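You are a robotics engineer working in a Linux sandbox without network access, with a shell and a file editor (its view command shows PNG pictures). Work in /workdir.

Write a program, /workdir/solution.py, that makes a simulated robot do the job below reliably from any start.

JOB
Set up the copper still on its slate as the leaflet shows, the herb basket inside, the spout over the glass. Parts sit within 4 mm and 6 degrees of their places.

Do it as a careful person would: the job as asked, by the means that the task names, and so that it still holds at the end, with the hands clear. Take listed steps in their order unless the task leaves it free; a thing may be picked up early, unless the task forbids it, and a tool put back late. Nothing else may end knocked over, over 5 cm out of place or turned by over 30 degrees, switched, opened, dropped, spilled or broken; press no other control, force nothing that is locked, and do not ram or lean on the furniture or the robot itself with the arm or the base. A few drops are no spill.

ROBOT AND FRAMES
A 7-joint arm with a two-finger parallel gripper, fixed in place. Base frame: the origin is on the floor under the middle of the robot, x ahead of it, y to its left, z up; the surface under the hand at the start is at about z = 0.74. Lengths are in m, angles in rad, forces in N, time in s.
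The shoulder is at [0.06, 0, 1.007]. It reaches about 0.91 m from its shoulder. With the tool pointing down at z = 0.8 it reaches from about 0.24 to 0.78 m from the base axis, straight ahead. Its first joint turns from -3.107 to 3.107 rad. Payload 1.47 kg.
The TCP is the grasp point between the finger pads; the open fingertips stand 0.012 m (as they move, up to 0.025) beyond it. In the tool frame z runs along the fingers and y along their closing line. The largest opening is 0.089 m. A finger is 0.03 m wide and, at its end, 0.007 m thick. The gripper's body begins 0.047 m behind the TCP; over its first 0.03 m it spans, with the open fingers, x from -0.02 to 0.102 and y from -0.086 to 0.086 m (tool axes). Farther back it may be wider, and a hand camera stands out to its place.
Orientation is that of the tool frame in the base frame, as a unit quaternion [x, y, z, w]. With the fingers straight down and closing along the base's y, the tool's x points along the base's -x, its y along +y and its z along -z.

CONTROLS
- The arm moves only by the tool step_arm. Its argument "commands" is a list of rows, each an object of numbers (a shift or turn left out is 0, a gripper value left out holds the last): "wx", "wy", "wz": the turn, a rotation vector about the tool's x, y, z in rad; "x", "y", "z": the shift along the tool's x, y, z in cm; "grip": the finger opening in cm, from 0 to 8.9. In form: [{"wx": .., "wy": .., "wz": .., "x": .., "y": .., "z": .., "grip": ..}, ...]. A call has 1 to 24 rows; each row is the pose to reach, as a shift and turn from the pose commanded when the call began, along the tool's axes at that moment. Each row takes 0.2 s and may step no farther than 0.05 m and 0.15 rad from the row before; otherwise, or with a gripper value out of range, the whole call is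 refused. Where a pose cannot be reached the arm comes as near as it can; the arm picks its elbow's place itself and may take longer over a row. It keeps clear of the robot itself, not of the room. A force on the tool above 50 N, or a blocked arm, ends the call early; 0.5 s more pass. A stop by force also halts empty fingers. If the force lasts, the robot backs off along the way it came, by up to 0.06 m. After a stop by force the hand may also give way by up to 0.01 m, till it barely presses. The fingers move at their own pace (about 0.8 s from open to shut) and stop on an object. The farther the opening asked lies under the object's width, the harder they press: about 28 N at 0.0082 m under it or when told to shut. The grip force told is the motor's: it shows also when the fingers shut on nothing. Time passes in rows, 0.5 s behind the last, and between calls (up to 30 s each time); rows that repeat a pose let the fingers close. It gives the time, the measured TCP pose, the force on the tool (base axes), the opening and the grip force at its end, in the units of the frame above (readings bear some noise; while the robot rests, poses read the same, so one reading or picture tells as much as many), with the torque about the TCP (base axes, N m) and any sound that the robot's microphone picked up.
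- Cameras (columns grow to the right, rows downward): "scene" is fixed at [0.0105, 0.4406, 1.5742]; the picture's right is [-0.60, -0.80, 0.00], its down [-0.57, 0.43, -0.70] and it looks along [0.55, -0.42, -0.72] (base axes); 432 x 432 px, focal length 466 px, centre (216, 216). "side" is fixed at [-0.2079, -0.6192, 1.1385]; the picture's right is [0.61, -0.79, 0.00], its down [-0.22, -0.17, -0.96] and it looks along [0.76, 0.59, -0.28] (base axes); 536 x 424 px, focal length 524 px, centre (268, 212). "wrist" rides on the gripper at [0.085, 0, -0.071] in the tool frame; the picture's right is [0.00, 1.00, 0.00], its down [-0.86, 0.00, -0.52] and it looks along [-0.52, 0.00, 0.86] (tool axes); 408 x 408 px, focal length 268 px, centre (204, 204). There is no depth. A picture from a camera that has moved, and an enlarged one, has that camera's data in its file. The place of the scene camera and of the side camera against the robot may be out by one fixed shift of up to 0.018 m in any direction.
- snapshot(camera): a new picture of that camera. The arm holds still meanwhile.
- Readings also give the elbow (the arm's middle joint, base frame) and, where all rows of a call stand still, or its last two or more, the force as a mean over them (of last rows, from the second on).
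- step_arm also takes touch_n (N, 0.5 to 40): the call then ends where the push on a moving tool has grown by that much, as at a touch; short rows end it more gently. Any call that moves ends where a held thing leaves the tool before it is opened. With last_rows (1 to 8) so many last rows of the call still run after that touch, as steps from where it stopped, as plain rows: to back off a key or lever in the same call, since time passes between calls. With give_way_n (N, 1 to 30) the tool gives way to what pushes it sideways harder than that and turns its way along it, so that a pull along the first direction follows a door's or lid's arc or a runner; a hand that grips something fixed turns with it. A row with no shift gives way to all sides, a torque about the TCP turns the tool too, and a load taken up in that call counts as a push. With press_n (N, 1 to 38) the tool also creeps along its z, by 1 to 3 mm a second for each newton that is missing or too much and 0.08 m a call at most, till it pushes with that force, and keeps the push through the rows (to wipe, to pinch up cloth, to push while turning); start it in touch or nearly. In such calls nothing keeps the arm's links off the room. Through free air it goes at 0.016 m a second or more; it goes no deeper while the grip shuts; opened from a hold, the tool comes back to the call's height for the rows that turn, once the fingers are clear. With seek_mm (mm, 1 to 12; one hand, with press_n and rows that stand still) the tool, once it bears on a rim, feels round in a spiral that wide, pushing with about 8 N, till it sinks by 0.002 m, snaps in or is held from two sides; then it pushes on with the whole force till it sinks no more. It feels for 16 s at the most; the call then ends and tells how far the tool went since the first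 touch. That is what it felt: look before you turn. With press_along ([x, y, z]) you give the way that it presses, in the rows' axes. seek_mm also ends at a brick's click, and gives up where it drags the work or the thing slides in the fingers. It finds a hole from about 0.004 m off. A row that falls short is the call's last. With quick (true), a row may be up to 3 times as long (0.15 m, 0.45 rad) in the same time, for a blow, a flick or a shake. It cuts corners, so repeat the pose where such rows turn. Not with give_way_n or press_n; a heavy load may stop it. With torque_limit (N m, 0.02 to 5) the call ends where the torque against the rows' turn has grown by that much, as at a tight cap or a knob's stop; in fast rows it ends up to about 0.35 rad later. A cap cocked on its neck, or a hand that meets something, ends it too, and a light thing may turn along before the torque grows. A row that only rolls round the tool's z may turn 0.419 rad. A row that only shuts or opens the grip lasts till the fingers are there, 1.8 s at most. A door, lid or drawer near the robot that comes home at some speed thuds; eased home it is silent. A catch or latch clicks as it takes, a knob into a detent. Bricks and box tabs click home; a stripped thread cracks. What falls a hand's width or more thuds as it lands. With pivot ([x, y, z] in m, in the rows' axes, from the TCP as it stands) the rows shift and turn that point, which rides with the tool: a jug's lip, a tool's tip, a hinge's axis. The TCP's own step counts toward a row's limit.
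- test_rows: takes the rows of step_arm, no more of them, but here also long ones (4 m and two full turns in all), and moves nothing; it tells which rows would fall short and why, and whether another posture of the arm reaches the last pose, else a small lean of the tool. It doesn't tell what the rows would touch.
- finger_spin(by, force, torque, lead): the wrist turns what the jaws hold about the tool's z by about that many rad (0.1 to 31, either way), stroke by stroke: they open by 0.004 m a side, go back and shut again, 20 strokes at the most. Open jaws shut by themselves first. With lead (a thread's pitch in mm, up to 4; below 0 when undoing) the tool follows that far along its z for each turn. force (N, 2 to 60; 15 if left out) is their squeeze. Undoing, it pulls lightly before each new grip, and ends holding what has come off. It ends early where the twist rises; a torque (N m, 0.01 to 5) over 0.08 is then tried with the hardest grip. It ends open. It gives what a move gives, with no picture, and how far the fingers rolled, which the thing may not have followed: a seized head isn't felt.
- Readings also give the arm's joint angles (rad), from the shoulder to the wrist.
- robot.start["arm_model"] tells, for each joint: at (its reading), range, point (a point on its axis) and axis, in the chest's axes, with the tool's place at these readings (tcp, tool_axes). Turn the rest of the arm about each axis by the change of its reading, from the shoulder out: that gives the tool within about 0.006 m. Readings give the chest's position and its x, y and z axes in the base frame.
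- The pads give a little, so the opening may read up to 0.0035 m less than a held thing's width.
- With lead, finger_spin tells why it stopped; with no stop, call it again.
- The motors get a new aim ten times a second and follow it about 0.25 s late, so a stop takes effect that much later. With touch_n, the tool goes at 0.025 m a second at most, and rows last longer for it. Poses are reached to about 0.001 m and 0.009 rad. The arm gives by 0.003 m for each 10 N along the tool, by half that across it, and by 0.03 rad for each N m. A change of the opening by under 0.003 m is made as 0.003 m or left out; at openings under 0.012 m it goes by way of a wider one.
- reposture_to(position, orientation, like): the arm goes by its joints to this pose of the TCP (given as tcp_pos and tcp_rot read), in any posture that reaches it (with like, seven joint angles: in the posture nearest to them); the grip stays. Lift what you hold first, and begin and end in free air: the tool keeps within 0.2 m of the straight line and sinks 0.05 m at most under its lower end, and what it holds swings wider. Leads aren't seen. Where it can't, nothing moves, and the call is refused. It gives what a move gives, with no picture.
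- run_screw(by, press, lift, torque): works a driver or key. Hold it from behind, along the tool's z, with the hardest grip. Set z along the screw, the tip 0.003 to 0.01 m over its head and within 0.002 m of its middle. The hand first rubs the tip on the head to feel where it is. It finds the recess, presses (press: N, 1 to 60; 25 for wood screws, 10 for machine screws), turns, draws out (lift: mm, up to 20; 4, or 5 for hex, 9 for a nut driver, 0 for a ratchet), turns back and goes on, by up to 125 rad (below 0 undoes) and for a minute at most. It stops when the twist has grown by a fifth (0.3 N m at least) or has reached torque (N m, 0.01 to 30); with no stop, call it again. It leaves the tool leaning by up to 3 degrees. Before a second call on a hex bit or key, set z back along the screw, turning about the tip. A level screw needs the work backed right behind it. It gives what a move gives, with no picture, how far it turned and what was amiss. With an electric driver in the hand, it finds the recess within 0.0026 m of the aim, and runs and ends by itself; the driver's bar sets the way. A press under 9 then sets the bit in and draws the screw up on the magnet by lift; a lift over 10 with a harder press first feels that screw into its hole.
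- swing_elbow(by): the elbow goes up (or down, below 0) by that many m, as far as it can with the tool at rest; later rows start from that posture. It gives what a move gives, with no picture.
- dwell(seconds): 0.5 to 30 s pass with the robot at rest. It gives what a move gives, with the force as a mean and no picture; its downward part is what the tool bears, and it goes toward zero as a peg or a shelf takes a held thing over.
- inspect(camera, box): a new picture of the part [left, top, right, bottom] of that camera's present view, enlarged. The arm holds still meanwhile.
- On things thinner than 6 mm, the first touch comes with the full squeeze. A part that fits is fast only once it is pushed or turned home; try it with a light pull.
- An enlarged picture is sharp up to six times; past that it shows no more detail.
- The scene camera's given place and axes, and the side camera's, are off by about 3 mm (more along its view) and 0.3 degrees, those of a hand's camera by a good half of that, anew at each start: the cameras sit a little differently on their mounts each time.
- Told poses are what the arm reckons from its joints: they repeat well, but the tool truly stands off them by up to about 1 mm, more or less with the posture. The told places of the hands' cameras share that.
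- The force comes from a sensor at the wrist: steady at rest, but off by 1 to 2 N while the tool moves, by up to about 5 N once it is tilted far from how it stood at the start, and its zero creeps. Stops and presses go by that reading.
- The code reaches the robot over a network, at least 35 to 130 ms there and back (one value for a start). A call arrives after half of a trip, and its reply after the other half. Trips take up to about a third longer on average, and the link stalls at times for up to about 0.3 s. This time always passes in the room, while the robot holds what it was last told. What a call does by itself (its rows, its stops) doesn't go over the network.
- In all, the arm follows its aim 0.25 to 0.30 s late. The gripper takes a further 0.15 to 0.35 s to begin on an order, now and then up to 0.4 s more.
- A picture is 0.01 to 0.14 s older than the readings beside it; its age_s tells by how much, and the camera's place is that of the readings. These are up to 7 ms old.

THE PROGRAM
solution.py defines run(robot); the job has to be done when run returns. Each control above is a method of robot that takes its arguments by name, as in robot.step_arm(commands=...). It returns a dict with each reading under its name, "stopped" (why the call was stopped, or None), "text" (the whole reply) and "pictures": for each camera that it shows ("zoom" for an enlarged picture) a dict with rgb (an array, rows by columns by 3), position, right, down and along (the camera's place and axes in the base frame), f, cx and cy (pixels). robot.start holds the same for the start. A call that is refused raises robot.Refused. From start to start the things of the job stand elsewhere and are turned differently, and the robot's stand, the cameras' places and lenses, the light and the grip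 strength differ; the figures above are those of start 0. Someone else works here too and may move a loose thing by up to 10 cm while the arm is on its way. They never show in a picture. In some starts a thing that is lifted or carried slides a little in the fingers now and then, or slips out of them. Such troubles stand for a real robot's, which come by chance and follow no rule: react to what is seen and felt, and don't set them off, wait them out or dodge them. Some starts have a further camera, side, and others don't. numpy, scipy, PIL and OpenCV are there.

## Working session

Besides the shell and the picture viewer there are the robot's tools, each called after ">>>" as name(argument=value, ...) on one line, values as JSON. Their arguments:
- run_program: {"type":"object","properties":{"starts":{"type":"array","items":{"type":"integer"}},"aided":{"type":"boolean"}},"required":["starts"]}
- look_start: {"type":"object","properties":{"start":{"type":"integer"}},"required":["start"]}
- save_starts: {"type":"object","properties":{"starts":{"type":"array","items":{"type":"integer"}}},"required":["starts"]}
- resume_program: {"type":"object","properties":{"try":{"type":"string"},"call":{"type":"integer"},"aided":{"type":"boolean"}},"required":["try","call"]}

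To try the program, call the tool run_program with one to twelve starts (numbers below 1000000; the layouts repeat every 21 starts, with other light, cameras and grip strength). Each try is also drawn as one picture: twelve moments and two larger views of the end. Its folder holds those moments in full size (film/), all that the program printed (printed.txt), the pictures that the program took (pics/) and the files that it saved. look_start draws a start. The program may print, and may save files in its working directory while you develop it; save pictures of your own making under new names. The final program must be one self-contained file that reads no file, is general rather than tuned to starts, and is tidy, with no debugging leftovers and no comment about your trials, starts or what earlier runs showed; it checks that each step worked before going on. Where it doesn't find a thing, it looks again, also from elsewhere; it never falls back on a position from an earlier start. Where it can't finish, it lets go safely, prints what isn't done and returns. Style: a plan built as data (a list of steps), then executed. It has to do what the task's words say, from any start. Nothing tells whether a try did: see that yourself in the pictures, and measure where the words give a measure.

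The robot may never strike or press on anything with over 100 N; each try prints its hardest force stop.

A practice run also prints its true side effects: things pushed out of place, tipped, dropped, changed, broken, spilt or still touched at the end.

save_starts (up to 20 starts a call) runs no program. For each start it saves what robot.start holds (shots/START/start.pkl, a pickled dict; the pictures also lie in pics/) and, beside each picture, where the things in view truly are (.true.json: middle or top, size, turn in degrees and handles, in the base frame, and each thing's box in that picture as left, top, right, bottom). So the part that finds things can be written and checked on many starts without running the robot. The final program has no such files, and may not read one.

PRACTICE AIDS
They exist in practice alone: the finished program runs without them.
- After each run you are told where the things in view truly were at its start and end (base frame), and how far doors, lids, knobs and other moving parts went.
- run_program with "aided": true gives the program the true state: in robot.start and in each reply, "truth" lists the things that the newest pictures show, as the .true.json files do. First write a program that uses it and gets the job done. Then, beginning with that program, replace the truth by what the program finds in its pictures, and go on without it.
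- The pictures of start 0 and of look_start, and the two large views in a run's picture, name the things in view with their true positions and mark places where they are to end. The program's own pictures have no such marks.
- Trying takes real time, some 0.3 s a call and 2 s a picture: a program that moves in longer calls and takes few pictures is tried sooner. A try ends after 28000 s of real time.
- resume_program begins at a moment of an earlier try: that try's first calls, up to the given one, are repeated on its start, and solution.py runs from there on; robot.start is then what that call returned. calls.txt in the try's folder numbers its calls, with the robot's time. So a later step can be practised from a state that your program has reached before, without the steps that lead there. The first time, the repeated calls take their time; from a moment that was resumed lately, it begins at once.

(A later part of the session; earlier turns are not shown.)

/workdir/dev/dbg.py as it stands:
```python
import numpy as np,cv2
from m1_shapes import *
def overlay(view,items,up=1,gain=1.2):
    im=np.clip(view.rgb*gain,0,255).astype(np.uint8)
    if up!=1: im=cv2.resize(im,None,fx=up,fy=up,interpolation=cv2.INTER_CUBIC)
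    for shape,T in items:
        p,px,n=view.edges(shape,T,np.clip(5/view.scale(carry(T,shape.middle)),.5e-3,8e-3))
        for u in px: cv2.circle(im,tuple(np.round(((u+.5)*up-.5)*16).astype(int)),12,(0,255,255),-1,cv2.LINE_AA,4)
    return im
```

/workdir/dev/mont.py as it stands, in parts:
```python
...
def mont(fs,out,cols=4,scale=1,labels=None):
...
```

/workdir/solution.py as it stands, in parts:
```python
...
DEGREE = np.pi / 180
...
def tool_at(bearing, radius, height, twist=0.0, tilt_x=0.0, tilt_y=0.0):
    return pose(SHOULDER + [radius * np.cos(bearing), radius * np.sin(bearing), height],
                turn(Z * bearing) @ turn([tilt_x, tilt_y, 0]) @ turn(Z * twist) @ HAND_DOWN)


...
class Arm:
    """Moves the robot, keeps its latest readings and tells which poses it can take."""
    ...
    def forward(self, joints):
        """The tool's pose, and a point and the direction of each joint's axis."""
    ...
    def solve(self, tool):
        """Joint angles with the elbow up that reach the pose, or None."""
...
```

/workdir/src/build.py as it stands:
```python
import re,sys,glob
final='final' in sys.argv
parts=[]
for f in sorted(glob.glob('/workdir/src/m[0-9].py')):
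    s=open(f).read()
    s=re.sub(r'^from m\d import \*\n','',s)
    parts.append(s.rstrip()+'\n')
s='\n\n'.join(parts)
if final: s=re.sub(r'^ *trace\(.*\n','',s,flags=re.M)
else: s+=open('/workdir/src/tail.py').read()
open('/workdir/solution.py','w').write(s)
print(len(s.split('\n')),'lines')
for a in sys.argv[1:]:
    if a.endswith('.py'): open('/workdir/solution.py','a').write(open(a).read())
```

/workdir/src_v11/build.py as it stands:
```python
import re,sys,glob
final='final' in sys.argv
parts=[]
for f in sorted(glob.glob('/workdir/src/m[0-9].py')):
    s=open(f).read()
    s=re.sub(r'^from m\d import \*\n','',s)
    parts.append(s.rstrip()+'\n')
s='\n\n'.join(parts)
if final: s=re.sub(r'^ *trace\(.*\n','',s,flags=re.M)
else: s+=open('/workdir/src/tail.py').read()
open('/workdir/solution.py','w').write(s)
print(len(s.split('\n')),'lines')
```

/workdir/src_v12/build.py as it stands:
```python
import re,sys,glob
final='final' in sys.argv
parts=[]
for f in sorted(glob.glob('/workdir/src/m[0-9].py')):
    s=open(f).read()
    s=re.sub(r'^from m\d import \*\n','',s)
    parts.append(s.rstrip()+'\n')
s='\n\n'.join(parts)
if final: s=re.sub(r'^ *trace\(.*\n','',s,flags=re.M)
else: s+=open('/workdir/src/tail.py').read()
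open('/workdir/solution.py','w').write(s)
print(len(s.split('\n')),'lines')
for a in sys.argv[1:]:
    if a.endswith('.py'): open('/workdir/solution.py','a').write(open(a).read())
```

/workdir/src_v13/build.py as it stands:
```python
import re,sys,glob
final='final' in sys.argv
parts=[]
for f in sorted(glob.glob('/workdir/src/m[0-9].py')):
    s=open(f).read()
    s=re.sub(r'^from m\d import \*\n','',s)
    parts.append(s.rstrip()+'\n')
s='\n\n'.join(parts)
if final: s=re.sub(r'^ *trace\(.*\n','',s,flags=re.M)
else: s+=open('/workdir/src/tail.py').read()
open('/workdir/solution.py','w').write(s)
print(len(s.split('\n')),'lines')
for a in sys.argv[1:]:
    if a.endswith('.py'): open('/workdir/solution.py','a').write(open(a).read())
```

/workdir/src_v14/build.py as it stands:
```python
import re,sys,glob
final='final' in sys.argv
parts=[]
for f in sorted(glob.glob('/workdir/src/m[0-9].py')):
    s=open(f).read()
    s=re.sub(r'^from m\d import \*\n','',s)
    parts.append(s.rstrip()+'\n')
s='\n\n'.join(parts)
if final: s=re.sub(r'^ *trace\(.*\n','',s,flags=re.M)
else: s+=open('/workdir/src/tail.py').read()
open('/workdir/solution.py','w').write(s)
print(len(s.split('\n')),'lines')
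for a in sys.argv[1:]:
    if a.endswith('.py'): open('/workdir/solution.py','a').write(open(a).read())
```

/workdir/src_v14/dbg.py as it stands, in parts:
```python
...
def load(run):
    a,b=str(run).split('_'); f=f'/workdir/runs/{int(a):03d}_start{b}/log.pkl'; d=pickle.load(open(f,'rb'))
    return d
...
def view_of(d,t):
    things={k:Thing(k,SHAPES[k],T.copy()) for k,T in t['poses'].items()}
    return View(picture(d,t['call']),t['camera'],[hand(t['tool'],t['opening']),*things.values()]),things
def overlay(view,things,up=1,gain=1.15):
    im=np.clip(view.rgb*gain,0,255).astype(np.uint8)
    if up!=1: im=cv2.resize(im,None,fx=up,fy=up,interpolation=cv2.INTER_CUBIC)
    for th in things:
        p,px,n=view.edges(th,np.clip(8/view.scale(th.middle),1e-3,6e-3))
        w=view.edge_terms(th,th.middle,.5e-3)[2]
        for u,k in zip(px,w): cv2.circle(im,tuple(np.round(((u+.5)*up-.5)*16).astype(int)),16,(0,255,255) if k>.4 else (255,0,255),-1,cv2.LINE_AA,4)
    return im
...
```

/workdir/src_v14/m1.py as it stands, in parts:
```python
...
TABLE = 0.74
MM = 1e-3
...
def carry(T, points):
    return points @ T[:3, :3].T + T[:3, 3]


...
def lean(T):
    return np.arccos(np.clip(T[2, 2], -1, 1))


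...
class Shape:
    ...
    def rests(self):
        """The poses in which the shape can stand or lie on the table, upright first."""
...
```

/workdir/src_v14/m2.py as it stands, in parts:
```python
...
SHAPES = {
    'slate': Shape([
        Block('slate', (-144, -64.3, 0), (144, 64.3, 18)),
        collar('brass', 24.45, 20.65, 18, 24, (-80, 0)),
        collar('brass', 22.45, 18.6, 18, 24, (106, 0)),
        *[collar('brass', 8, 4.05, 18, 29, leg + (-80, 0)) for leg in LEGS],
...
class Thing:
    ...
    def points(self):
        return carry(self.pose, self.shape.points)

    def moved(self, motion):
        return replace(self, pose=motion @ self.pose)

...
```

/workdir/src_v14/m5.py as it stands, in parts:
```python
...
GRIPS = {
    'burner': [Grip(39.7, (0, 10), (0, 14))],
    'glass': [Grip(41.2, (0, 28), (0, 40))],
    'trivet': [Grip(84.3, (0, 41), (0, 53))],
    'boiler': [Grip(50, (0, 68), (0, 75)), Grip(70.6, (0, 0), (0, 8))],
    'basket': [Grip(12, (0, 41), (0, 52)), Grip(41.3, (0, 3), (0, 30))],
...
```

View /workdir/runs/021_start43/film.png

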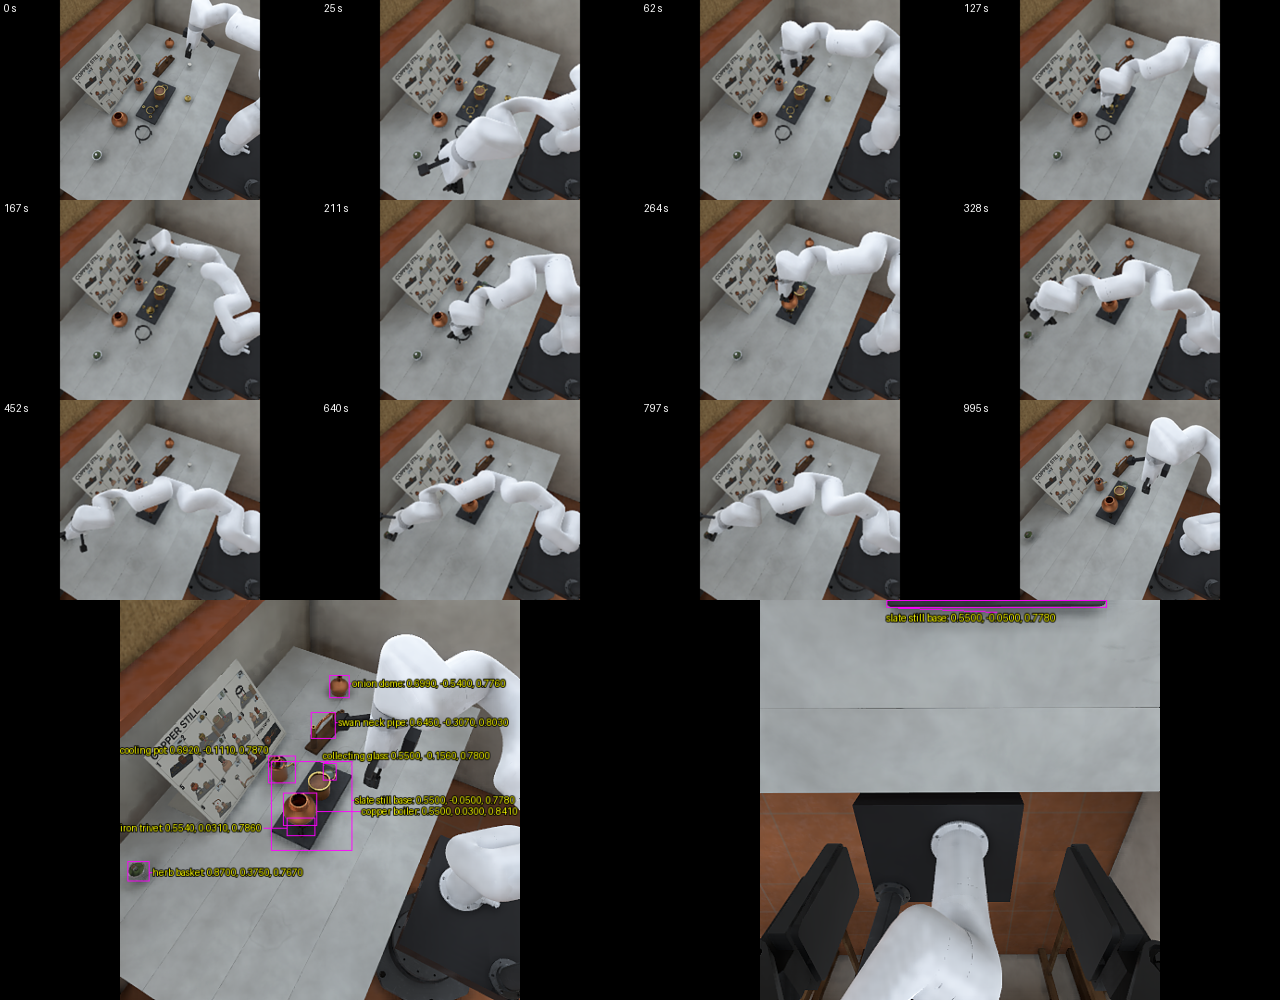

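View /workdir/runs/021_start46/film.png

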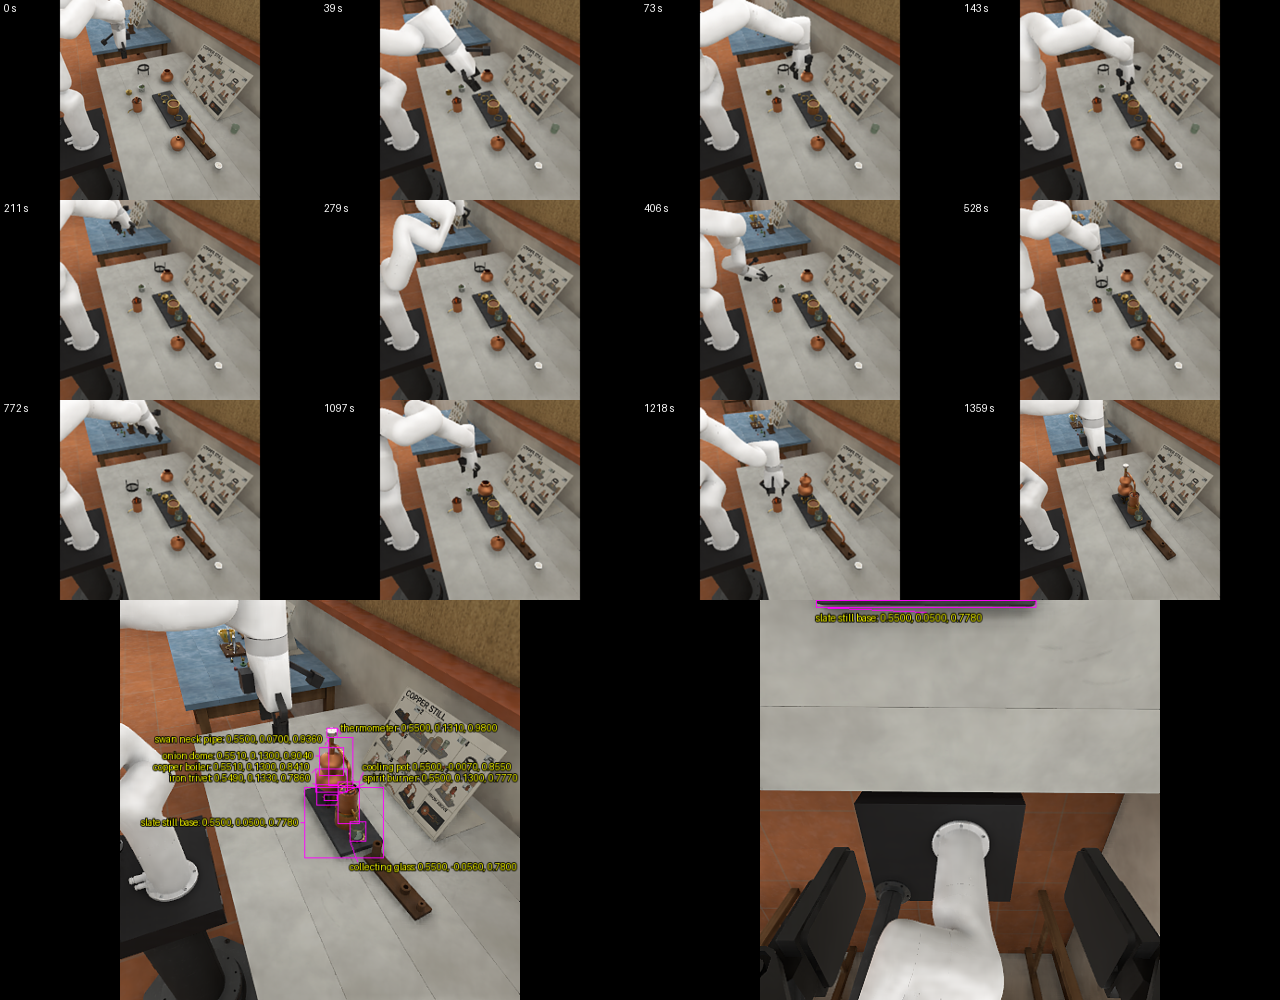

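```bash
cd /workdir/src && python build.py >/dev/null && cat t_fall.py | head -40; cat > /tmp/v.py <<'EOF'
import sys; sys.path.insert(0,'/workdir/src')
from dbg import *
d=load('19_21'); st=d['log'][0][2]
class R: start=st
arm=Arm(R); print(np.array(st['arm_model']['range']).T)
S.trace=lambda *a:None
for j4 in (0.2,.3,.4,.5,.6,.68,.8):
    best=max((np.linalg.norm(arm.forward(np.array([0,1,0,j4,0,j6,0]))[0][:3,3]-[.06,0,1.007]),j6) for j6 in np.arange(-1.5,1.5,.02)); print(j4,np.round(best,3))
for low in (.68,.55,.45):
  arm.lowest[3]=low
  for tilt in (45,55,60,65,75):
    r=max(r for r in np.arange(.7,.95,.002) if arm.solve(tool_at(.4,r,.79,0,0,-tilt*DEGREE)) is not None); print('low',low,'tilt',tilt,'r %.3f'%r)
EOF
python /tmp/v.py; cp ../final_v14.py ../solution.py
```

```text
from t_plan import *
from scipy.optimize import minimize
S.trace=lambda *a:None
def scene(s,name):
    job=setup(s)
    if not job: return None,None
    for step in PLAN:
        if step.part==name: return job,step
        job.things[step.part].pose=job.goal(step); job.built.append(step.part)
def fall(job,name,rng):
    p=job.things[name]; sh=p.shape; pts=sh.points[rng.permutation(len(sh.points))[:500]]; com=sh.points.mean(0)
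    others=[t for t in job.planner.others(name) if np.linalg.norm(t.middle-p.middle)<t.shape.radius+.3]
    for _ in range(50):
        if name=='pipe':
            sg=rng.choice([-1,1]); T=p.pose@pose((rng.normal(0,.015),-sg*rng.uniform(.0,.04),rng.uniform(.005,.03)),turn(Z*rng.normal(0,.25))@turn(X*sg*rng.uniform(1.1,1.7)))
        else:
            a=rng.uniform(0,7); rest=sh.rests()[rng.integers(1,3)]
            T=shifted(settled(sh,turn(Z*rng.uniform(0,7))@rest[:3,:3],p.middle+rng.uniform(0,.15)*np.array([np.cos(a),np.sin(a),0])),Z*.002)
        w=carry(T,pts)
        if min([w[:,2].min()-TABLE]+[o.distance(w).min() for o in others])>0: break
    c=carry(T,com); P=lambda x:nudged(T,x*[1,1,1,20,20,20]*MM,c)
    def E(x):
        U=P(x); w=carry(U,pts); near=[o for o in others if np.linalg.norm(o.middle-w[0])<o.shape.radius+2*sh.radius]
        pen=sum((np.minimum(d,0)**2).sum() for d in [w[:,2]-TABLE]+[o.distance(w) for o in near])
        return carry(U,com)[2]/MM+pen/MM**2*.5+.002*(x[0]**2+x[1]**2)
    x=np.zeros(6)
    for _ in range(3): x=minimize(E,x,method='Nelder-Mead',options=dict(initial_simplex=x+np.r_[np.zeros((1,6)),np.eye(6)*3],maxfev=500)).x
    return P(x)
if __name__=='__main__':
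    name=sys.argv[1]; out=[]
    for s in sorted(map(int,__import__('os').listdir('../shots'))):
        job,step=scene(s,name)
        if not job or s>20: continue
        for k in range(int(sys.argv[2])):
            T=fall(job,name,np.random.default_rng(s*10+k)); out.append((s,T))
    pickle.dump(out,open(f'/tmp/fall_{name}.pkl','wb')); print([round(lean(T)/DEGREE) for _,T in out])
[[-3.05 -2.02 -3.05 -0.05 -3.05 -1.66 -3.05]
 [ 3.05  2.06  3.05  3.16  3.05  3.11  3.05]]
0.2 [0.9  0.16]
0.3 [0.91 0.12]
0.4 [0.91 0.08]
0.5 [0.91 0.02]
0.6 [ 0.9  -0.02]
0.68 [ 0.9  -0.06]
0.8 [ 0.89 -0.1 ]
low 0.68 tilt 45 r 0.862
low 0.68 tilt 55 r 0.872
low 0.68 tilt 60 r 0.874
low 0.68 tilt 65 r 0.872
low 0.68 tilt 75 r 0.858
low 0.55 tilt 45 r 0.868
low 0.55 tilt 55 r 0.878
low 0.55 tilt 60 r 0.878
low 0.55 tilt 65 r 0.876
low 0.55 tilt 75 r 0.864
low 0.45 tilt 45 r 0.870
low 0.45 tilt 55 r 0.880
low 0.45 tilt 60 r 0.880
low 0.45 tilt 65 r 0.878
low 0.45 tilt 75 r 0.866
```

```bash
cd /workdir/src && python build.py
```

```text
1832 lines
```

>>> run_program(starts=[49,50,51,52,53,54,55,56,57,58], aided=true)

```text
start 49: the program ran to its end; ended at 575 s after 370 calls; force stops 0; side effects: none; picture: runs/022_start49/film.png
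truly, at the start (base frame, m): spirit burner middle [0.742, 0.202, 0.759], turned -155.0 degrees; collecting glass middle [0.728, 0.053, 0.762], turned -62.0 degrees; iron trivet middle [0.467, 0.332, 0.768], turned -178.0 degrees; copper boiler middle [0.692, 0.344, 0.779], turned 157.0 degrees; herb basket middle [0.574, 0.399, 0.767], turned 34.0 degrees; onion dome middle [0.64, -0.39, 0.776], turned 117.0 degrees; cooling pot middle [0.405, -0.212, 0.787], turned 81.0 degrees; swan neck pipe middle [0.694, -0.194, 0.803], turned -71.0 degrees; thermometer middle [0.48, -0.113, 0.756], turned 19.0 degrees; slate still base middle [0.6, 0.05, 0.778], turned -90.0 degrees
truly, at the end (base frame, m): spirit burner middle [0.6, 0.13, 0.777], turned -170.0 degrees; collecting glass middle [0.599, -0.056, 0.78], turned -122.0 degrees; iron trivet middle [0.598, 0.128, 0.786], turned 150.0 degrees; copper boiler middle [0.6, 0.131, 0.841], turned 142.0 degrees; herb basket middle [0.6, 0.13, 0.873], turned 4.0 degrees; onion dome middle [0.6, 0.13, 0.904], turned 161.0 degrees; cooling pot middle [0.601, -0.008, 0.855], turned -89.0 degrees; swan neck pipe middle [0.6, 0.07, 0.936], turned -90.0 degrees; thermometer middle [0.6, 0.131, 0.98], turned -91.0 degrees; slate still base middle [0.6, 0.05, 0.778], turned -90.0 degrees
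Setback with the trivet: the trivet is not between the fingers.
calls 371 cpu 102 sim 575

start 50: the program ran to its end; ended at 800 s after 464 calls; force stops 0; side effects: none; picture: runs/022_start50/film.png
truly, at the start (base frame, m): spirit burner middle [0.642, 0.369, 0.759], turned 155.0 degrees; collecting glass middle [0.676, -0.008, 0.762], turned 26.0 degrees; iron trivet middle [0.501, 0.416, 0.768], turned 140.0 degrees; copper boiler middle [0.386, 0.255, 0.779], turned 68.0 degrees; herb basket middle [0.658, 0.275, 0.767], turned 4.0 degrees; onion dome middle [0.671, -0.403, 0.776], turned 87.0 degrees; cooling pot middle [0.474, -0.186, 0.787], turned -119.0 degrees; swan neck pipe middle [0.679, -0.185, 0.803], turned -90.0 degrees; thermometer middle [0.621, -0.29, 0.756], turned 115.0 degrees; slate still base middle [0.55, 0.05, 0.778], turned -90.0 degrees
truly, at the end (base frame, m): spirit burner middle [0.55, 0.13, 0.777], turned 139.0 degrees; collecting glass middle [0.55, -0.056, 0.78], turned -4.0 degrees; iron trivet middle [0.549, 0.127, 0.786], turned 150.0 degrees; copper boiler middle [0.55, 0.131, 0.841], turned 38.0 degrees; herb basket middle [0.55, 0.131, 0.873], turned -10.0 degrees; onion dome middle [0.549, 0.131, 0.904], turned 132.0 degrees; cooling pot middle [0.551, -0.008, 0.855], turned -89.0 degrees; swan neck pipe middle [0.55, 0.071, 0.936], turned -90.0 degrees; thermometer middle [0.55, 0.13, 0.98], turned -91.0 degrees; slate still base middle [0.55, 0.05, 0.778], turned -90.0 degrees
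Setback with the thermometer: the thermometer is not between the fingers.
calls 465 cpu 144 sim 800

start 51: the program ran to its end; ended at 498 s after 334 calls; force stops 0; side effects: none; picture: runs/022_start51/film.png
truly, at the start (base frame, m): spirit burner middle [0.36, 0.359, 0.759], turned -156.0 degrees; collecting glass middle [0.672, -0.042, 0.762], turned -107.0 degrees; iron trivet middle [0.533, 0.345, 0.768], turned 176.0 degrees; copper boiler middle [0.684, 0.399, 0.779], turned -29.0 degrees; herb basket middle [0.328, 0.195, 0.767], turned -144.0 degrees; onion dome middle [0.501, -0.408, 0.776], turned -71.0 degrees; cooling pot middle [0.427, -0.29, 0.787], turned -69.0 degrees; swan neck pipe middle [0.674, -0.191, 0.803], turned -96.0 degrees; thermometer middle [0.583, -0.349, 0.756], turned 21.0 degrees
truly, at the end (base frame, m): spirit burner middle [0.55, 0.08, 0.777], turned 174.0 degrees; collecting glass middle [0.551, -0.106, 0.78], turned -153.0 degrees; iron trivet middle [0.549, 0.077, 0.786], turned 150.0 degrees; copper boiler middle [0.55, 0.08, 0.841], turned -44.0 degrees; herb basket middle [0.55, 0.081, 0.873], turned -160.0 degrees; onion dome middle [0.551, 0.08, 0.904], turned -11.0 degrees; cooling pot middle [0.55, -0.058, 0.855], turned -90.0 degrees; swan neck pipe middle [0.55, 0.02, 0.936], turned -90.0 degrees; thermometer middle [0.55, 0.081, 0.98], turned -90.0 degrees; slate still base middle [0.55, 0.0, 0.778], turned -90.0 degrees
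calls 335 cpu 76 sim 498

start 52: the program ran to its end; ended at 501 s after 336 calls; force stops 0; side effects: none; picture: runs/022_start52/film.png
truly, at the start (base frame, m): spirit burner middle [0.417, -0.091, 0.759], turned -171.0 degrees; collecting glass middle [0.327, -0.296, 0.762], turned -29.0 degrees; iron trivet middle [0.483, 0.259, 0.768], turned -12.0 degrees; copper boiler middle [0.502, 0.071, 0.779], turned 19.0 degrees; herb basket middle [0.706, 0.301, 0.767], turned -98.0 degrees; onion dome middle [0.509, -0.456, 0.776], turned 105.0 degrees; cooling pot middle [0.517, -0.602, 0.787], turned -174.0 degrees; swan neck pipe middle [0.631, -0.467, 0.803], turned -73.0 degrees; thermometer middle [0.651, -0.385, 0.756], turned -140.0 degrees; slate still base middle [0.55, -0.15, 0.778], turned -90.0 degrees
truly, at the end (base frame, m): spirit burner middle [0.55, -0.07, 0.777], turned -171.0 degrees; collecting glass middle [0.55, -0.255, 0.78], turned -44.0 degrees; iron trivet middle [0.553, -0.07, 0.786], turned -90.0 degrees; copper boiler middle [0.55, -0.069, 0.841], turned -11.0 degrees; herb basket middle [0.55, -0.069, 0.873], turned -143.0 degrees; onion dome middle [0.551, -0.069, 0.904], turned 135.0 degrees; cooling pot middle [0.55, -0.209, 0.855], turned -91.0 degrees; swan neck pipe middle [0.55, -0.13, 0.936], turned -90.0 degrees; thermometer middle [0.55, -0.07, 0.98], turned -91.0 degrees; slate still base middle [0.55, -0.15, 0.778], turned -90.0 degrees
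calls 337 cpu 75 sim 501

start 53: the program ran to its end; ended at 772 s after 456 calls; force stops 0; side effects: none; picture: runs/022_start53/film.png
truly, at the start (base frame, m): spirit burner middle [0.646, 0.246, 0.759], turned 160.0 degrees; collecting glass middle [0.391, 0.022, 0.762], turned -159.0 degrees; iron trivet middle [0.336, 0.418, 0.768], turned 142.0 degrees; copper boiler middle [0.541, 0.275, 0.779], turned -15.0 degrees; herb basket middle [0.65, 0.388, 0.767], turned 102.0 degrees; onion dome middle [0.36, -0.203, 0.776], turned 167.0 degrees; cooling pot middle [0.573, -0.183, 0.787], turned 162.0 degrees; swan neck pipe middle [0.695, -0.233, 0.803], turned -90.0 degrees; thermometer middle [0.478, -0.304, 0.756], turned -52.0 degrees; slate still base middle [0.55, 0.05, 0.778], turned -90.0 degrees
truly, at the end (base frame, m): spirit burner middle [0.55, 0.13, 0.777], turned 118.0 degrees; collecting glass middle [0.55, -0.056, 0.78], turned 141.0 degrees; iron trivet middle [0.549, 0.127, 0.786], turned 150.0 degrees; copper boiler middle [0.55, 0.13, 0.841], turned -30.0 degrees; herb basket middle [0.55, 0.13, 0.873], turned 87.0 degrees; onion dome middle [0.55, 0.129, 0.904], turned -148.0 degrees; cooling pot middle [0.55, -0.009, 0.855], turned -89.0 degrees; swan neck pipe middle [0.55, 0.07, 0.936], turned -90.0 degrees; thermometer middle [0.55, 0.13, 0.98], turned -91.0 degrees; slate still base middle [0.55, 0.05, 0.778], turned -90.0 degrees
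Setback with the burner: stopped in row 12: the held thing left the tool.
calls 457 cpu 107 sim 772

start 54: the program ran to its end; ended at 1180 s after 657 calls; force stops 0; side effects: none; picture: runs/022_start54/film.png
truly, at the start (base frame, m): spirit burner middle [0.715, 0.093, 0.759], turned 58.0 degrees; collecting glass middle [0.569, -0.391, 0.762], turned 127.0 degrees; iron trivet middle [0.453, 0.495, 0.768], turned -171.0 degrees; copper boiler middle [0.54, 0.314, 0.779], turned -115.0 degrees; herb basket middle [0.666, 0.305, 0.767], turned 69.0 degrees; onion dome middle [0.698, -0.341, 0.776], turned -90.0 degrees; cooling pot middle [0.552, -0.25, 0.787], turned 96.0 degrees; swan neck pipe middle [0.704, -0.114, 0.803], turned -88.0 degrees; thermometer middle [0.568, -0.136, 0.756], turned -178.0 degrees
truly, at the end (base frame, m): spirit burner middle [0.55, 0.129, 0.777], turned 28.0 degrees; collecting glass middle [0.55, -0.056, 0.78], turned 112.0 degrees; iron trivet middle [0.548, 0.128, 0.786], turned 150.0 degrees; copper boiler middle [0.55, 0.13, 0.841], turned -130.0 degrees; herb basket middle [0.549, 0.13, 0.873], turned 60.0 degrees; onion dome middle [0.394, -0.361, 0.777], turned -134.0 degrees; cooling pot middle [0.552, -0.25, 0.787], turned 96.0 degrees; swan neck pipe middle [0.704, -0.114, 0.803], turned -88.0 degrees; thermometer middle [0.568, -0.136, 0.756], turned -178.0 degrees; slate still base middle [0.55, 0.05, 0.778], turned -90.0 degrees
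Setback with the basket: stopped in row 4: the held thing left the tool.
Setback with the dome: stopped in row 7: the held thing left the tool.
Setback with the dome: stopped in row 5: the held thing left the tool.
Setback with the dome: stopped in row 6: the held thing left the tool.
Setback with the dome: stopped in row 10: the held thing left the tool.
Setback with the dome: the dome is not between the fingers.
Stopped: the dome would not go to its seat.
Not done: dome on the boiler.
Not done: cooling pot in its stand, spout over the glass.
Not done: pipe in dome and pot.
Not done: thermometer in the pipe.
calls 658 cpu 192 sim 1180

start 55: the program ran to its end; ended at 688 s after 413 calls; force stops 0; side effects: none; picture: runs/022_start55/film.png
truly, at the start (base frame, m): spirit burner middle [0.695, 0.164, 0.759], turned -45.0 degrees; collecting glass middle [0.706, -0.005, 0.762], turned -132.0 degrees; iron trivet middle [0.454, 0.284, 0.768], turned -112.0 degrees; copper boiler middle [0.646, 0.292, 0.779], turned -81.0 degrees; herb basket middle [0.623, 0.42, 0.767], turned 97.0 degrees; onion dome middle [0.463, -0.232, 0.776], turned 15.0 degrees; cooling pot middle [0.388, -0.037, 0.787], turned -132.0 degrees; swan neck pipe middle [0.578, -0.244, 0.803], turned -72.0 degrees; thermometer middle [0.718, -0.179, 0.756], turned -81.0 degrees
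truly, at the end (base frame, m): spirit burner middle [0.55, 0.13, 0.777], turned -44.0 degrees; collecting glass middle [0.549, -0.056, 0.78], turned 168.0 degrees; iron trivet middle [0.554, 0.13, 0.786], turned -90.0 degrees; copper boiler middle [0.55, 0.13, 0.841], turned -75.0 degrees; herb basket middle [0.549, 0.129, 0.873], turned 82.0 degrees; onion dome middle [0.55, 0.13, 0.904], turned 60.0 degrees; cooling pot middle [0.55, -0.008, 0.855], turned -90.0 degrees; swan neck pipe middle [0.549, 0.07, 0.936], turned -90.0 degrees; thermometer middle [0.549, 0.129, 0.98], turned -91.0 degrees; slate still base middle [0.55, 0.05, 0.778], turned -90.0 degrees
Setback with the trivet: stopped in row 7: the held thing left the tool.
Setback with the boiler: the boiler is not between the fingers.
calls 414 cpu 122 sim 688

start 56: the program ran to its end; ended at 671 s after 419 calls; force stops 0; side effects: none; picture: runs/022_start56/film.png
truly, at the start (base frame, m): spirit burner middle [0.466, 0.25, 0.759], turned 39.0 degrees; collecting glass middle [0.778, -0.464, 0.762], turned 6.0 degrees; iron trivet middle [0.58, 0.347, 0.768], turned -95.0 degrees; copper boiler middle [0.612, 0.185, 0.779], turned -87.0 degrees; herb basket middle [0.781, 0.228, 0.767], turned -44.0 degrees; onion dome middle [0.462, -0.437, 0.776], turned -168.0 degrees; cooling pot middle [0.4, -0.24, 0.787], turned -61.0 degrees; swan neck pipe middle [0.657, -0.345, 0.803], turned -89.0 degrees; thermometer middle [0.583, -0.473, 0.756], turned 15.0 degrees; slate still base middle [0.55, -0.05, 0.778], turned -90.0 degrees
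truly, at the end (base frame, m): spirit burner middle [0.55, 0.03, 0.777], turned 11.0 degrees; collecting glass middle [0.55, -0.156, 0.78], turned -54.0 degrees; iron trivet middle [0.553, 0.03, 0.786], turned -90.0 degrees; copper boiler middle [0.549, 0.031, 0.841], turned -102.0 degrees; herb basket middle [0.55, 0.03, 0.873], turned -59.0 degrees; onion dome middle [0.55, 0.03, 0.904], turned -127.0 degrees; cooling pot middle [0.551, -0.108, 0.855], turned -89.0 degrees; swan neck pipe middle [0.55, -0.03, 0.936], turned -90.0 degrees; thermometer middle [0.55, 0.03, 0.98], turned -90.0 degrees; slate still base middle [0.55, -0.05, 0.778], turned -90.0 degrees
Setback with the burner: the burner slipped out.
Setback with the burner: stopped in row 1: the held thing left the tool.
Setback with the burner: the burner is not between the fingers.
calls 420 cpu 102 sim 671

start 57: the program ran to its end; ended at 1048 s after 572 calls; force stops 0; side effects: none; picture: runs/022_start57/film.png
truly, at the start (base frame, m): spirit burner middle [0.74, 0.201, 0.759], turned 41.0 degrees; collecting glass middle [0.578, -0.24, 0.762], turned 111.0 degrees; iron trivet middle [0.505, 0.357, 0.768], turned -163.0 degrees; copper boiler middle [0.766, 0.335, 0.779], turned -32.0 degrees; herb basket middle [0.623, 0.42, 0.767], turned 142.0 degrees; onion dome middle [0.538, -0.36, 0.776], turned 25.0 degrees; cooling pot middle [0.732, 0.032, 0.787], turned 172.0 degrees; swan neck pipe middle [0.739, -0.22, 0.803], turned -96.0 degrees; thermometer middle [0.714, -0.093, 0.756], turned 7.0 degrees
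truly, at the end (base frame, m): spirit burner middle [0.599, 0.13, 0.777], turned 42.0 degrees; collecting glass middle [0.6, -0.055, 0.78], turned 82.0 degrees; iron trivet middle [0.598, 0.128, 0.786], turned 150.0 degrees; copper boiler middle [0.6, 0.13, 0.841], turned -47.0 degrees; herb basket middle [0.6, 0.13, 0.873], turned 127.0 degrees; onion dome middle [0.483, -0.267, 0.777], turned -106.0 degrees; cooling pot middle [0.732, 0.032, 0.787], turned 172.0 degrees; swan neck pipe middle [0.739, -0.22, 0.803], turned -96.0 degrees; thermometer middle [0.714, -0.093, 0.756], turned 7.0 degrees; slate still base middle [0.6, 0.05, 0.778], turned -90.0 degrees
Setback with the dome: stopped in row 6: the held thing left the tool.
Setback with the dome: the dome slipped out.
Setback with the dome: the dome is not where it was.
Setback with the dome: the dome is not where it was.
Setback with the dome: the dome is not where it was.
Stopped: the dome would not go to its seat.
Not done: dome on the boiler.
Not done: cooling pot in its stand, spout over the glass.
Not done: pipe in dome and pot.
Not done: thermometer in the pipe.
calls 573 cpu 177 sim 1048

start 58: the program ran to its end; ended at 580 s after 375 calls; force stops 0; side effects: none; picture: runs/022_start58/film.png
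truly, at the start (base frame, m): spirit burner middle [0.671, 0.227, 0.759], turned -165.0 degrees; collecting glass middle [0.688, 0.125, 0.762], turned -100.0 degrees; iron trivet middle [0.356, 0.447, 0.768], turned -137.0 degrees; copper boiler middle [0.637, 0.374, 0.779], turned 62.0 degrees; herb basket middle [0.51, 0.494, 0.767], turned -107.0 degrees; onion dome middle [0.389, -0.122, 0.776], turned 43.0 degrees; cooling pot middle [0.555, -0.359, 0.787], turned -78.0 degrees; swan neck pipe middle [0.658, -0.152, 0.803], turned -109.0 degrees; thermometer middle [0.71, -0.356, 0.756], turned 154.0 degrees; slate still base middle [0.55, 0.1, 0.778], turned -90.0 degrees
truly, at the end (base frame, m): spirit burner middle [0.55, 0.181, 0.777], turned -165.0 degrees; collecting glass middle [0.55, -0.006, 0.78], turned -170.0 degrees; iron trivet middle [0.549, 0.178, 0.786], turned 150.0 degrees; copper boiler middle [0.55, 0.181, 0.841], turned -25.0 degrees; herb basket middle [0.55, 0.181, 0.873], turned -137.0 degrees; onion dome middle [0.55, 0.181, 0.904], turned 73.0 degrees; cooling pot middle [0.55, 0.042, 0.855], turned -90.0 degrees; swan neck pipe middle [0.55, 0.121, 0.936], turned -90.0 degrees; thermometer middle [0.55, 0.181, 0.98], turned -91.0 degrees; slate still base middle [0.55, 0.1, 0.778], turned -90.0 degrees
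Setback with the boiler: stopped in row 5: the held thing left the tool.
calls 376 cpu 91 sim 580
```

```bash
cd /workdir && for s in 54 57; do echo == $s; sed -n '/gripped *dome/,$p' runs/022_start$s/trace.txt | grep -vE " (seek|study|unwind) |STOP" | sed -E 's/  */ /g; s/all \[[^]]*\] leans \[[^]]*\]//; s/d \[[^]]*\] r \[[^]]*\]//; s/ yaw [-0-9.]+//; s/stopped in row ([0-9]+): the held thing left the tool/slip \1/' | awk '!($2=="measure" && $4>0.6) && !($2=="load" && $4>0.6 && 0)' | cut -c1-125; done
```

```text
== 54
252 gripped dome 19.10 station [-28.19 0.73 0.83 -1.98 -0.91 -14.85]
255 load dome 0.75  err [ 0.44 -0.92 -0.29] tilt 0.3/0
 SOUND 256 thud
256 MISHAP dome 0.00 slip 7 tcp [ 701.5 -344.6 1009.9] w 7.6 true [0.809, -0.416, 0.768] 123
280 find dome 0.32  err [ 0.01 -0.5 -0.75] tilt 123/123
285 measure dome 0.52  err [ 0.31 -0.25 -0.37] tilt 123.2/123
293 gripped dome 58.30 station [-28.82 0.81 0.8 -22.35 11.99 -25.52]
296 load dome 0.60  err [ 0.83 -0.6 -0.43] tilt 122.8/123
299 load dome 0.60  err [-0.41 -0.54 -0.43] tilt 76.1/76
301 lowered dome -3.19 
328 find dome 0.43  err [ 0.36 -0.32 -0.58] tilt 123/123
341 gripped dome 71.60 station [-50.57 0.56 0.78 -76.46 29.13 6.74]
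344 load dome 0.72  err [ 0.34 -0.66 -0.42] tilt 122.7/123
347 load dome 0.70  err [-0.18 0.32 0.38] tilt 76.5/76
349 lowered dome 0.69 
374 find dome 0.48  err [-0.05 -0.66 0.29] tilt 76/76
386 gripped dome 19.10 station [-49.18 0.55 0.8 8.22 -2.25 14.88]
389 load dome 0.75  err [ 0.1 0.52 -0.18] tilt 77.7/77
390 MISHAP dome 0.00 slip 5 tcp [ 411.9 -413.4 861.7] w 7.6 true [0.389, -0.384, 0.776] 0
414 find dome 0.51  err [ 0.33 -0.1 -0.06] tilt 0/0
426 gripped dome 19.10 station [-49.3 0.51 0.82 2.53 0. 0. ]
429 load dome 0.81  err [ 0.45 -0.52 -0.49] tilt 0.2/0
430 MISHAP dome 0.00 slip 6 tcp [ 389.4 -383.8 978.9] w 6.5 true [0.435, -0.329, 0.771] 119
454 find dome 0.39  err [-0.06 -0.22 -0.3 ] tilt 123/123
459 measure dome 0.58  err [ 0.38 -0.05 -0.61] tilt 122.5/123
466 measure dome 0.47  err [ 0.4 -0.28 -0.41] tilt 122.5/123
467 gripped dome 58.70 station [-43.36 0.5 0.8 -80.49 -29.15 -4.88]
470 load dome 0.55  err [ 0.06 -1.13 0.25] tilt 122.6/123
471 MISHAP dome 0.00 slip 10 tcp [ 416.8 -379.9 826. ] w 45.7 true [0.387, -0.352, 0.773] 101
498 find dome 0.38  err [-0.52 -0.46 -0.72] tilt 123/123
503 measure dome 0.53  err [-0.02 -0.18 -0.5 ] tilt 122.7/123
510 measure dome 0.59  err [ 0.03 -0.25 -0.26] tilt 122.5/123
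511 gripped dome 58.70 station [-47.98 0.49 0.8 -33.63 -16.73 -24.89]
514 load dome 0.60  err [-0.14 0.86 -0.72] tilt 122.2/123
517 load dome 0.54  err [-0.5 1.09 0.73] tilt 76.0/77
519 lowered dome 0.68 
544 find dome 0.41  err [ 0.01 -0.74 -0.21] tilt 123/123
549 measure dome 0.54  err [ 0.16 -0.49 -0.44] tilt 122.6/123
556 measure dome 0.52  err [ 0.71 -0.19 -0.24] tilt 122.5/123
557 gripped dome 58.70 station [-46.52 0.48 0.8 -15.69 -7.88 -28.98]
560 load dome 0.63  err [ 0.01 1.41 -1.81] tilt 122.4/123
563 load dome 0.56  err [-0.67 1.68 0.64] tilt 76.0/76
565 lowered dome 0.90 
592 find dome 0.40  err [-0.03 -0.43 -0.73] tilt 123/123
597 measure dome 0.52  err [ 0.32 0.09 -0.64] tilt 122.7/123
604 measure dome 0.35  err [ 0.34 0.71 -0.74] tilt 122.6/123
606 MISHAP dome 0.00 the dome is not between the fingers tcp [ 366.3 -322.8 859.8] w 69.8 true [0.37, -0.33, 0.768] 123
630 find dome 0.43  err [ 0.28 -0.13 -0.06] tilt 122/123
635 measure dome 0.54  err [ 0.19 0.03 -0.38] tilt 122.5/123
642 measure dome 0.46  err [ 0.47 -0.03 -0.38] tilt 122.5/123
643 gripped dome 59.00 station [-47.47 0.48 0.8 -11.18 -5.65 -29.66]
646 load dome 0.60  err [-0.85 0.73 -1.18] tilt 122.4/123
649 load dome 0.55  err [-0.88 1.6 -0.11] tilt 76.1/77
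651 lowered dome 0.86 
== 57
215 gripped dome 19.20 station [-37.01 0.6 0.82 6.88 0.23 0.34]
218 load dome 0.76  err [ 0.21 -0.69 -0.24] tilt 0.1/0
219 MISHAP dome 0.00 slip 6 tcp [ 538.7 -359.8 972. ] w 7.6 true [0.623, -0.248, 0.77] 125
243 find dome 0.43  err [-0.21 -0.74 -0.93] tilt 123/123
255 gripped dome 58.00 station [-24.34 0.58 0.8 44.21 -10.48 11.09]
258 load dome 0.58  err [ 0.48 -1.13 -0.78] tilt 123.1/123
261 load dome 0.64  err [ 0.65 -1.57 -0.71] tilt 76.4/76
263 lowered dome 0.32 
288 find dome 0.42  err [ 0.04 -0.56 -1.13] tilt 123/123
301 gripped dome 70.80 station [-29.43 0.57 0.78 -75.29 29.01 7.61]
304 MISHAP dome 0.00 the dome slipped out tcp [ 553.9 -278.5 803. ] w 64.8 true [0.556, -0.275, 0.768] 122
 SOUND 307 thud
328 find dome 0.36  err [ 0.27 -0.17 -1. ] tilt 123/123
340 gripped dome 71.20 station [-28.63 0.62 0.78 13.57 -3.6 14.74]
343 load dome 0.60  err [ 0.78 -1.14 -0.95] tilt 123.2/122
346 load dome 0.62  err [ 1.38 -1.78 -0.1 ] tilt 76.2/75
348 lowered dome 0.77 
373 find dome 0.39  err [ 0.42 -0.67 -1.05] tilt 123/123
386 gripped dome 71.60 station [-31.23 0.54 0.78 -29.17 14.83 26.11]
389 load dome 0.60  err [-0.25 0.06 -0.41] tilt 123.2/123
392 load dome 0.66  err [ 0.47 -1.19 0.03] tilt 76.2/76
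394 lowered dome 0.39 
419 find dome 0.35  err [ 0.69 -0.89 -0.65] tilt 122/123
432 gripped dome 69.60 station [-34.44 0.53 0.78 -13.01 6.88 29.75]
435 load dome 0.63  err [-0.05 -0.89 -0.33] tilt 122.0/122
438 load dome 0.69  err [ 0.91 -1.2 -0.78] tilt 76.5/76
440 lowered dome 0.14 
465 find dome 0.37  err [-0.04 -0.54 -0.95] tilt 123/123
470 measure dome 0.11  err [ 35.81 -85.7 -1.04] tilt 122.7/123
470 MISHAP dome 0.00 the dome is not where it was tcp [ 524.3 -332.9 838.1] w 82.8 true [0.465, -0.202, 0.768] 123
494 find dome 0.41  err [ 0.09 -0.83 -1.13] tilt 123/123
498 measure dome 0.39  err [ 1.25 -1.26 -1.37] tilt 123.3/123
498 MISHAP dome 0.00 the dome is not where it was tcp [ 456.5 -201.1 859.3] w 70.1 true [0.465, -0.202, 0.768] 123
521 find dome 0.44  err [ 0.09 -0.64 -1.38] tilt 123/123
525 measure dome 0.42  err [-0.06 -1.06 -2.21] tilt 122.9/123
525 MISHAP dome 0.00 the dome is not where it was tcp [ 456.9 -201.6 858.1] w 70.1 true [0.465, -0.202, 0.768] 123
548 find dome 0.42  err [-0.02 -0.79 -0.99] tilt 123/123
552 measure dome 0.48  err [ 0.89 -1.06 -1.14] tilt 122.7/123
559 measure dome 0.54  err [-0.18 -0.98 -1.63] tilt 122.4/123
560 gripped dome 58.00 station [-25.7 0.48 0.8 16.09 8.27 -28.48]
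563 load dome 0.58  err [ 0.19 -0.51 -1.45] tilt 122.1/123
566 load dome 0.58  err [-1.57 -0.39 0.34] tilt 75.7/77
568 lowered dome 0.37 
```

```bash
cd /workdir/src && cat > /tmp/v.py <<'EOF'
import sys; sys.path.insert(0,'/workdir/src')
from dbg import *
ims=[];lab=[]
for r,cs in (('22_54',(459,604,649)),('22_57',(498,525,346))):
    d=load(r)
    for c in cs:
        t=[t for t in d['trace'] if t['call']==c][0]; v,th=view_of(d,t); p=th['dome'].moved(t['motion'])
        ims.append(cv2.resize(overlay(v,[p],up=2,gain=1.3),None,fx=.625,fy=.625,interpolation=cv2.INTER_AREA)); lab.append('%s %d %.2f'%(r,c,t['share']))
mont(ims,'/workdir/pics/m.png',3,1,lab)
for n in GRIPS:
    sh=SHAPES[n]; c=sh.points.mean(0); print(n,'com %.0f'%(c[2]/MM),[('%.0f'%(lean(T)/DEGREE),'%.1f'%((carry(T,c)[2]-TABLE)/MM)) for T in sh.rests()])
EOF
python /tmp/v.py
```

```text
burner com 13 [('0', '12.8'), ('136', '18.6'), ('90', '19.8'), ('180', '24.2')]
glass com 22 [('0', '22.0'), ('87', '19.1'), ('180', '21.7')]
trivet com 43 [('0', '42.9'), ('180', '13.1'), ('68', '38.8'), ('84', '41.9'), ('106', '43.7')]
boiler com 35 [('0', '34.6'), ('118', '41.9'), ('180', '43.4'), ('45', '46.4'), ('66', '48.1')]
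basket com 24 [('0', '23.6'), ('84', '22.4'), ('135', '24.8'), ('180', '31.2')]
dome com 27 [('0', '27.3'), ('125', '32.6'), ('76', '34.2'), ('90', '35.3'), ('180', '44.7')]
pot com 42 [('0', '42.2'), ('89', '27.4'), ('118', '37.4'), ('180', '52.8')]
pipe com 60 [('0', '59.6'), ('95', '7.6'), ('95', '7.6'), ('167', '22.8'), ('17', '36.9'), ('74', '58.4'), ('92', '58.7')]
thermometer com 26 [('0', '25.7'), ('180', '6.3'), ('57', '14.2'), ('90', '14.7')]
```

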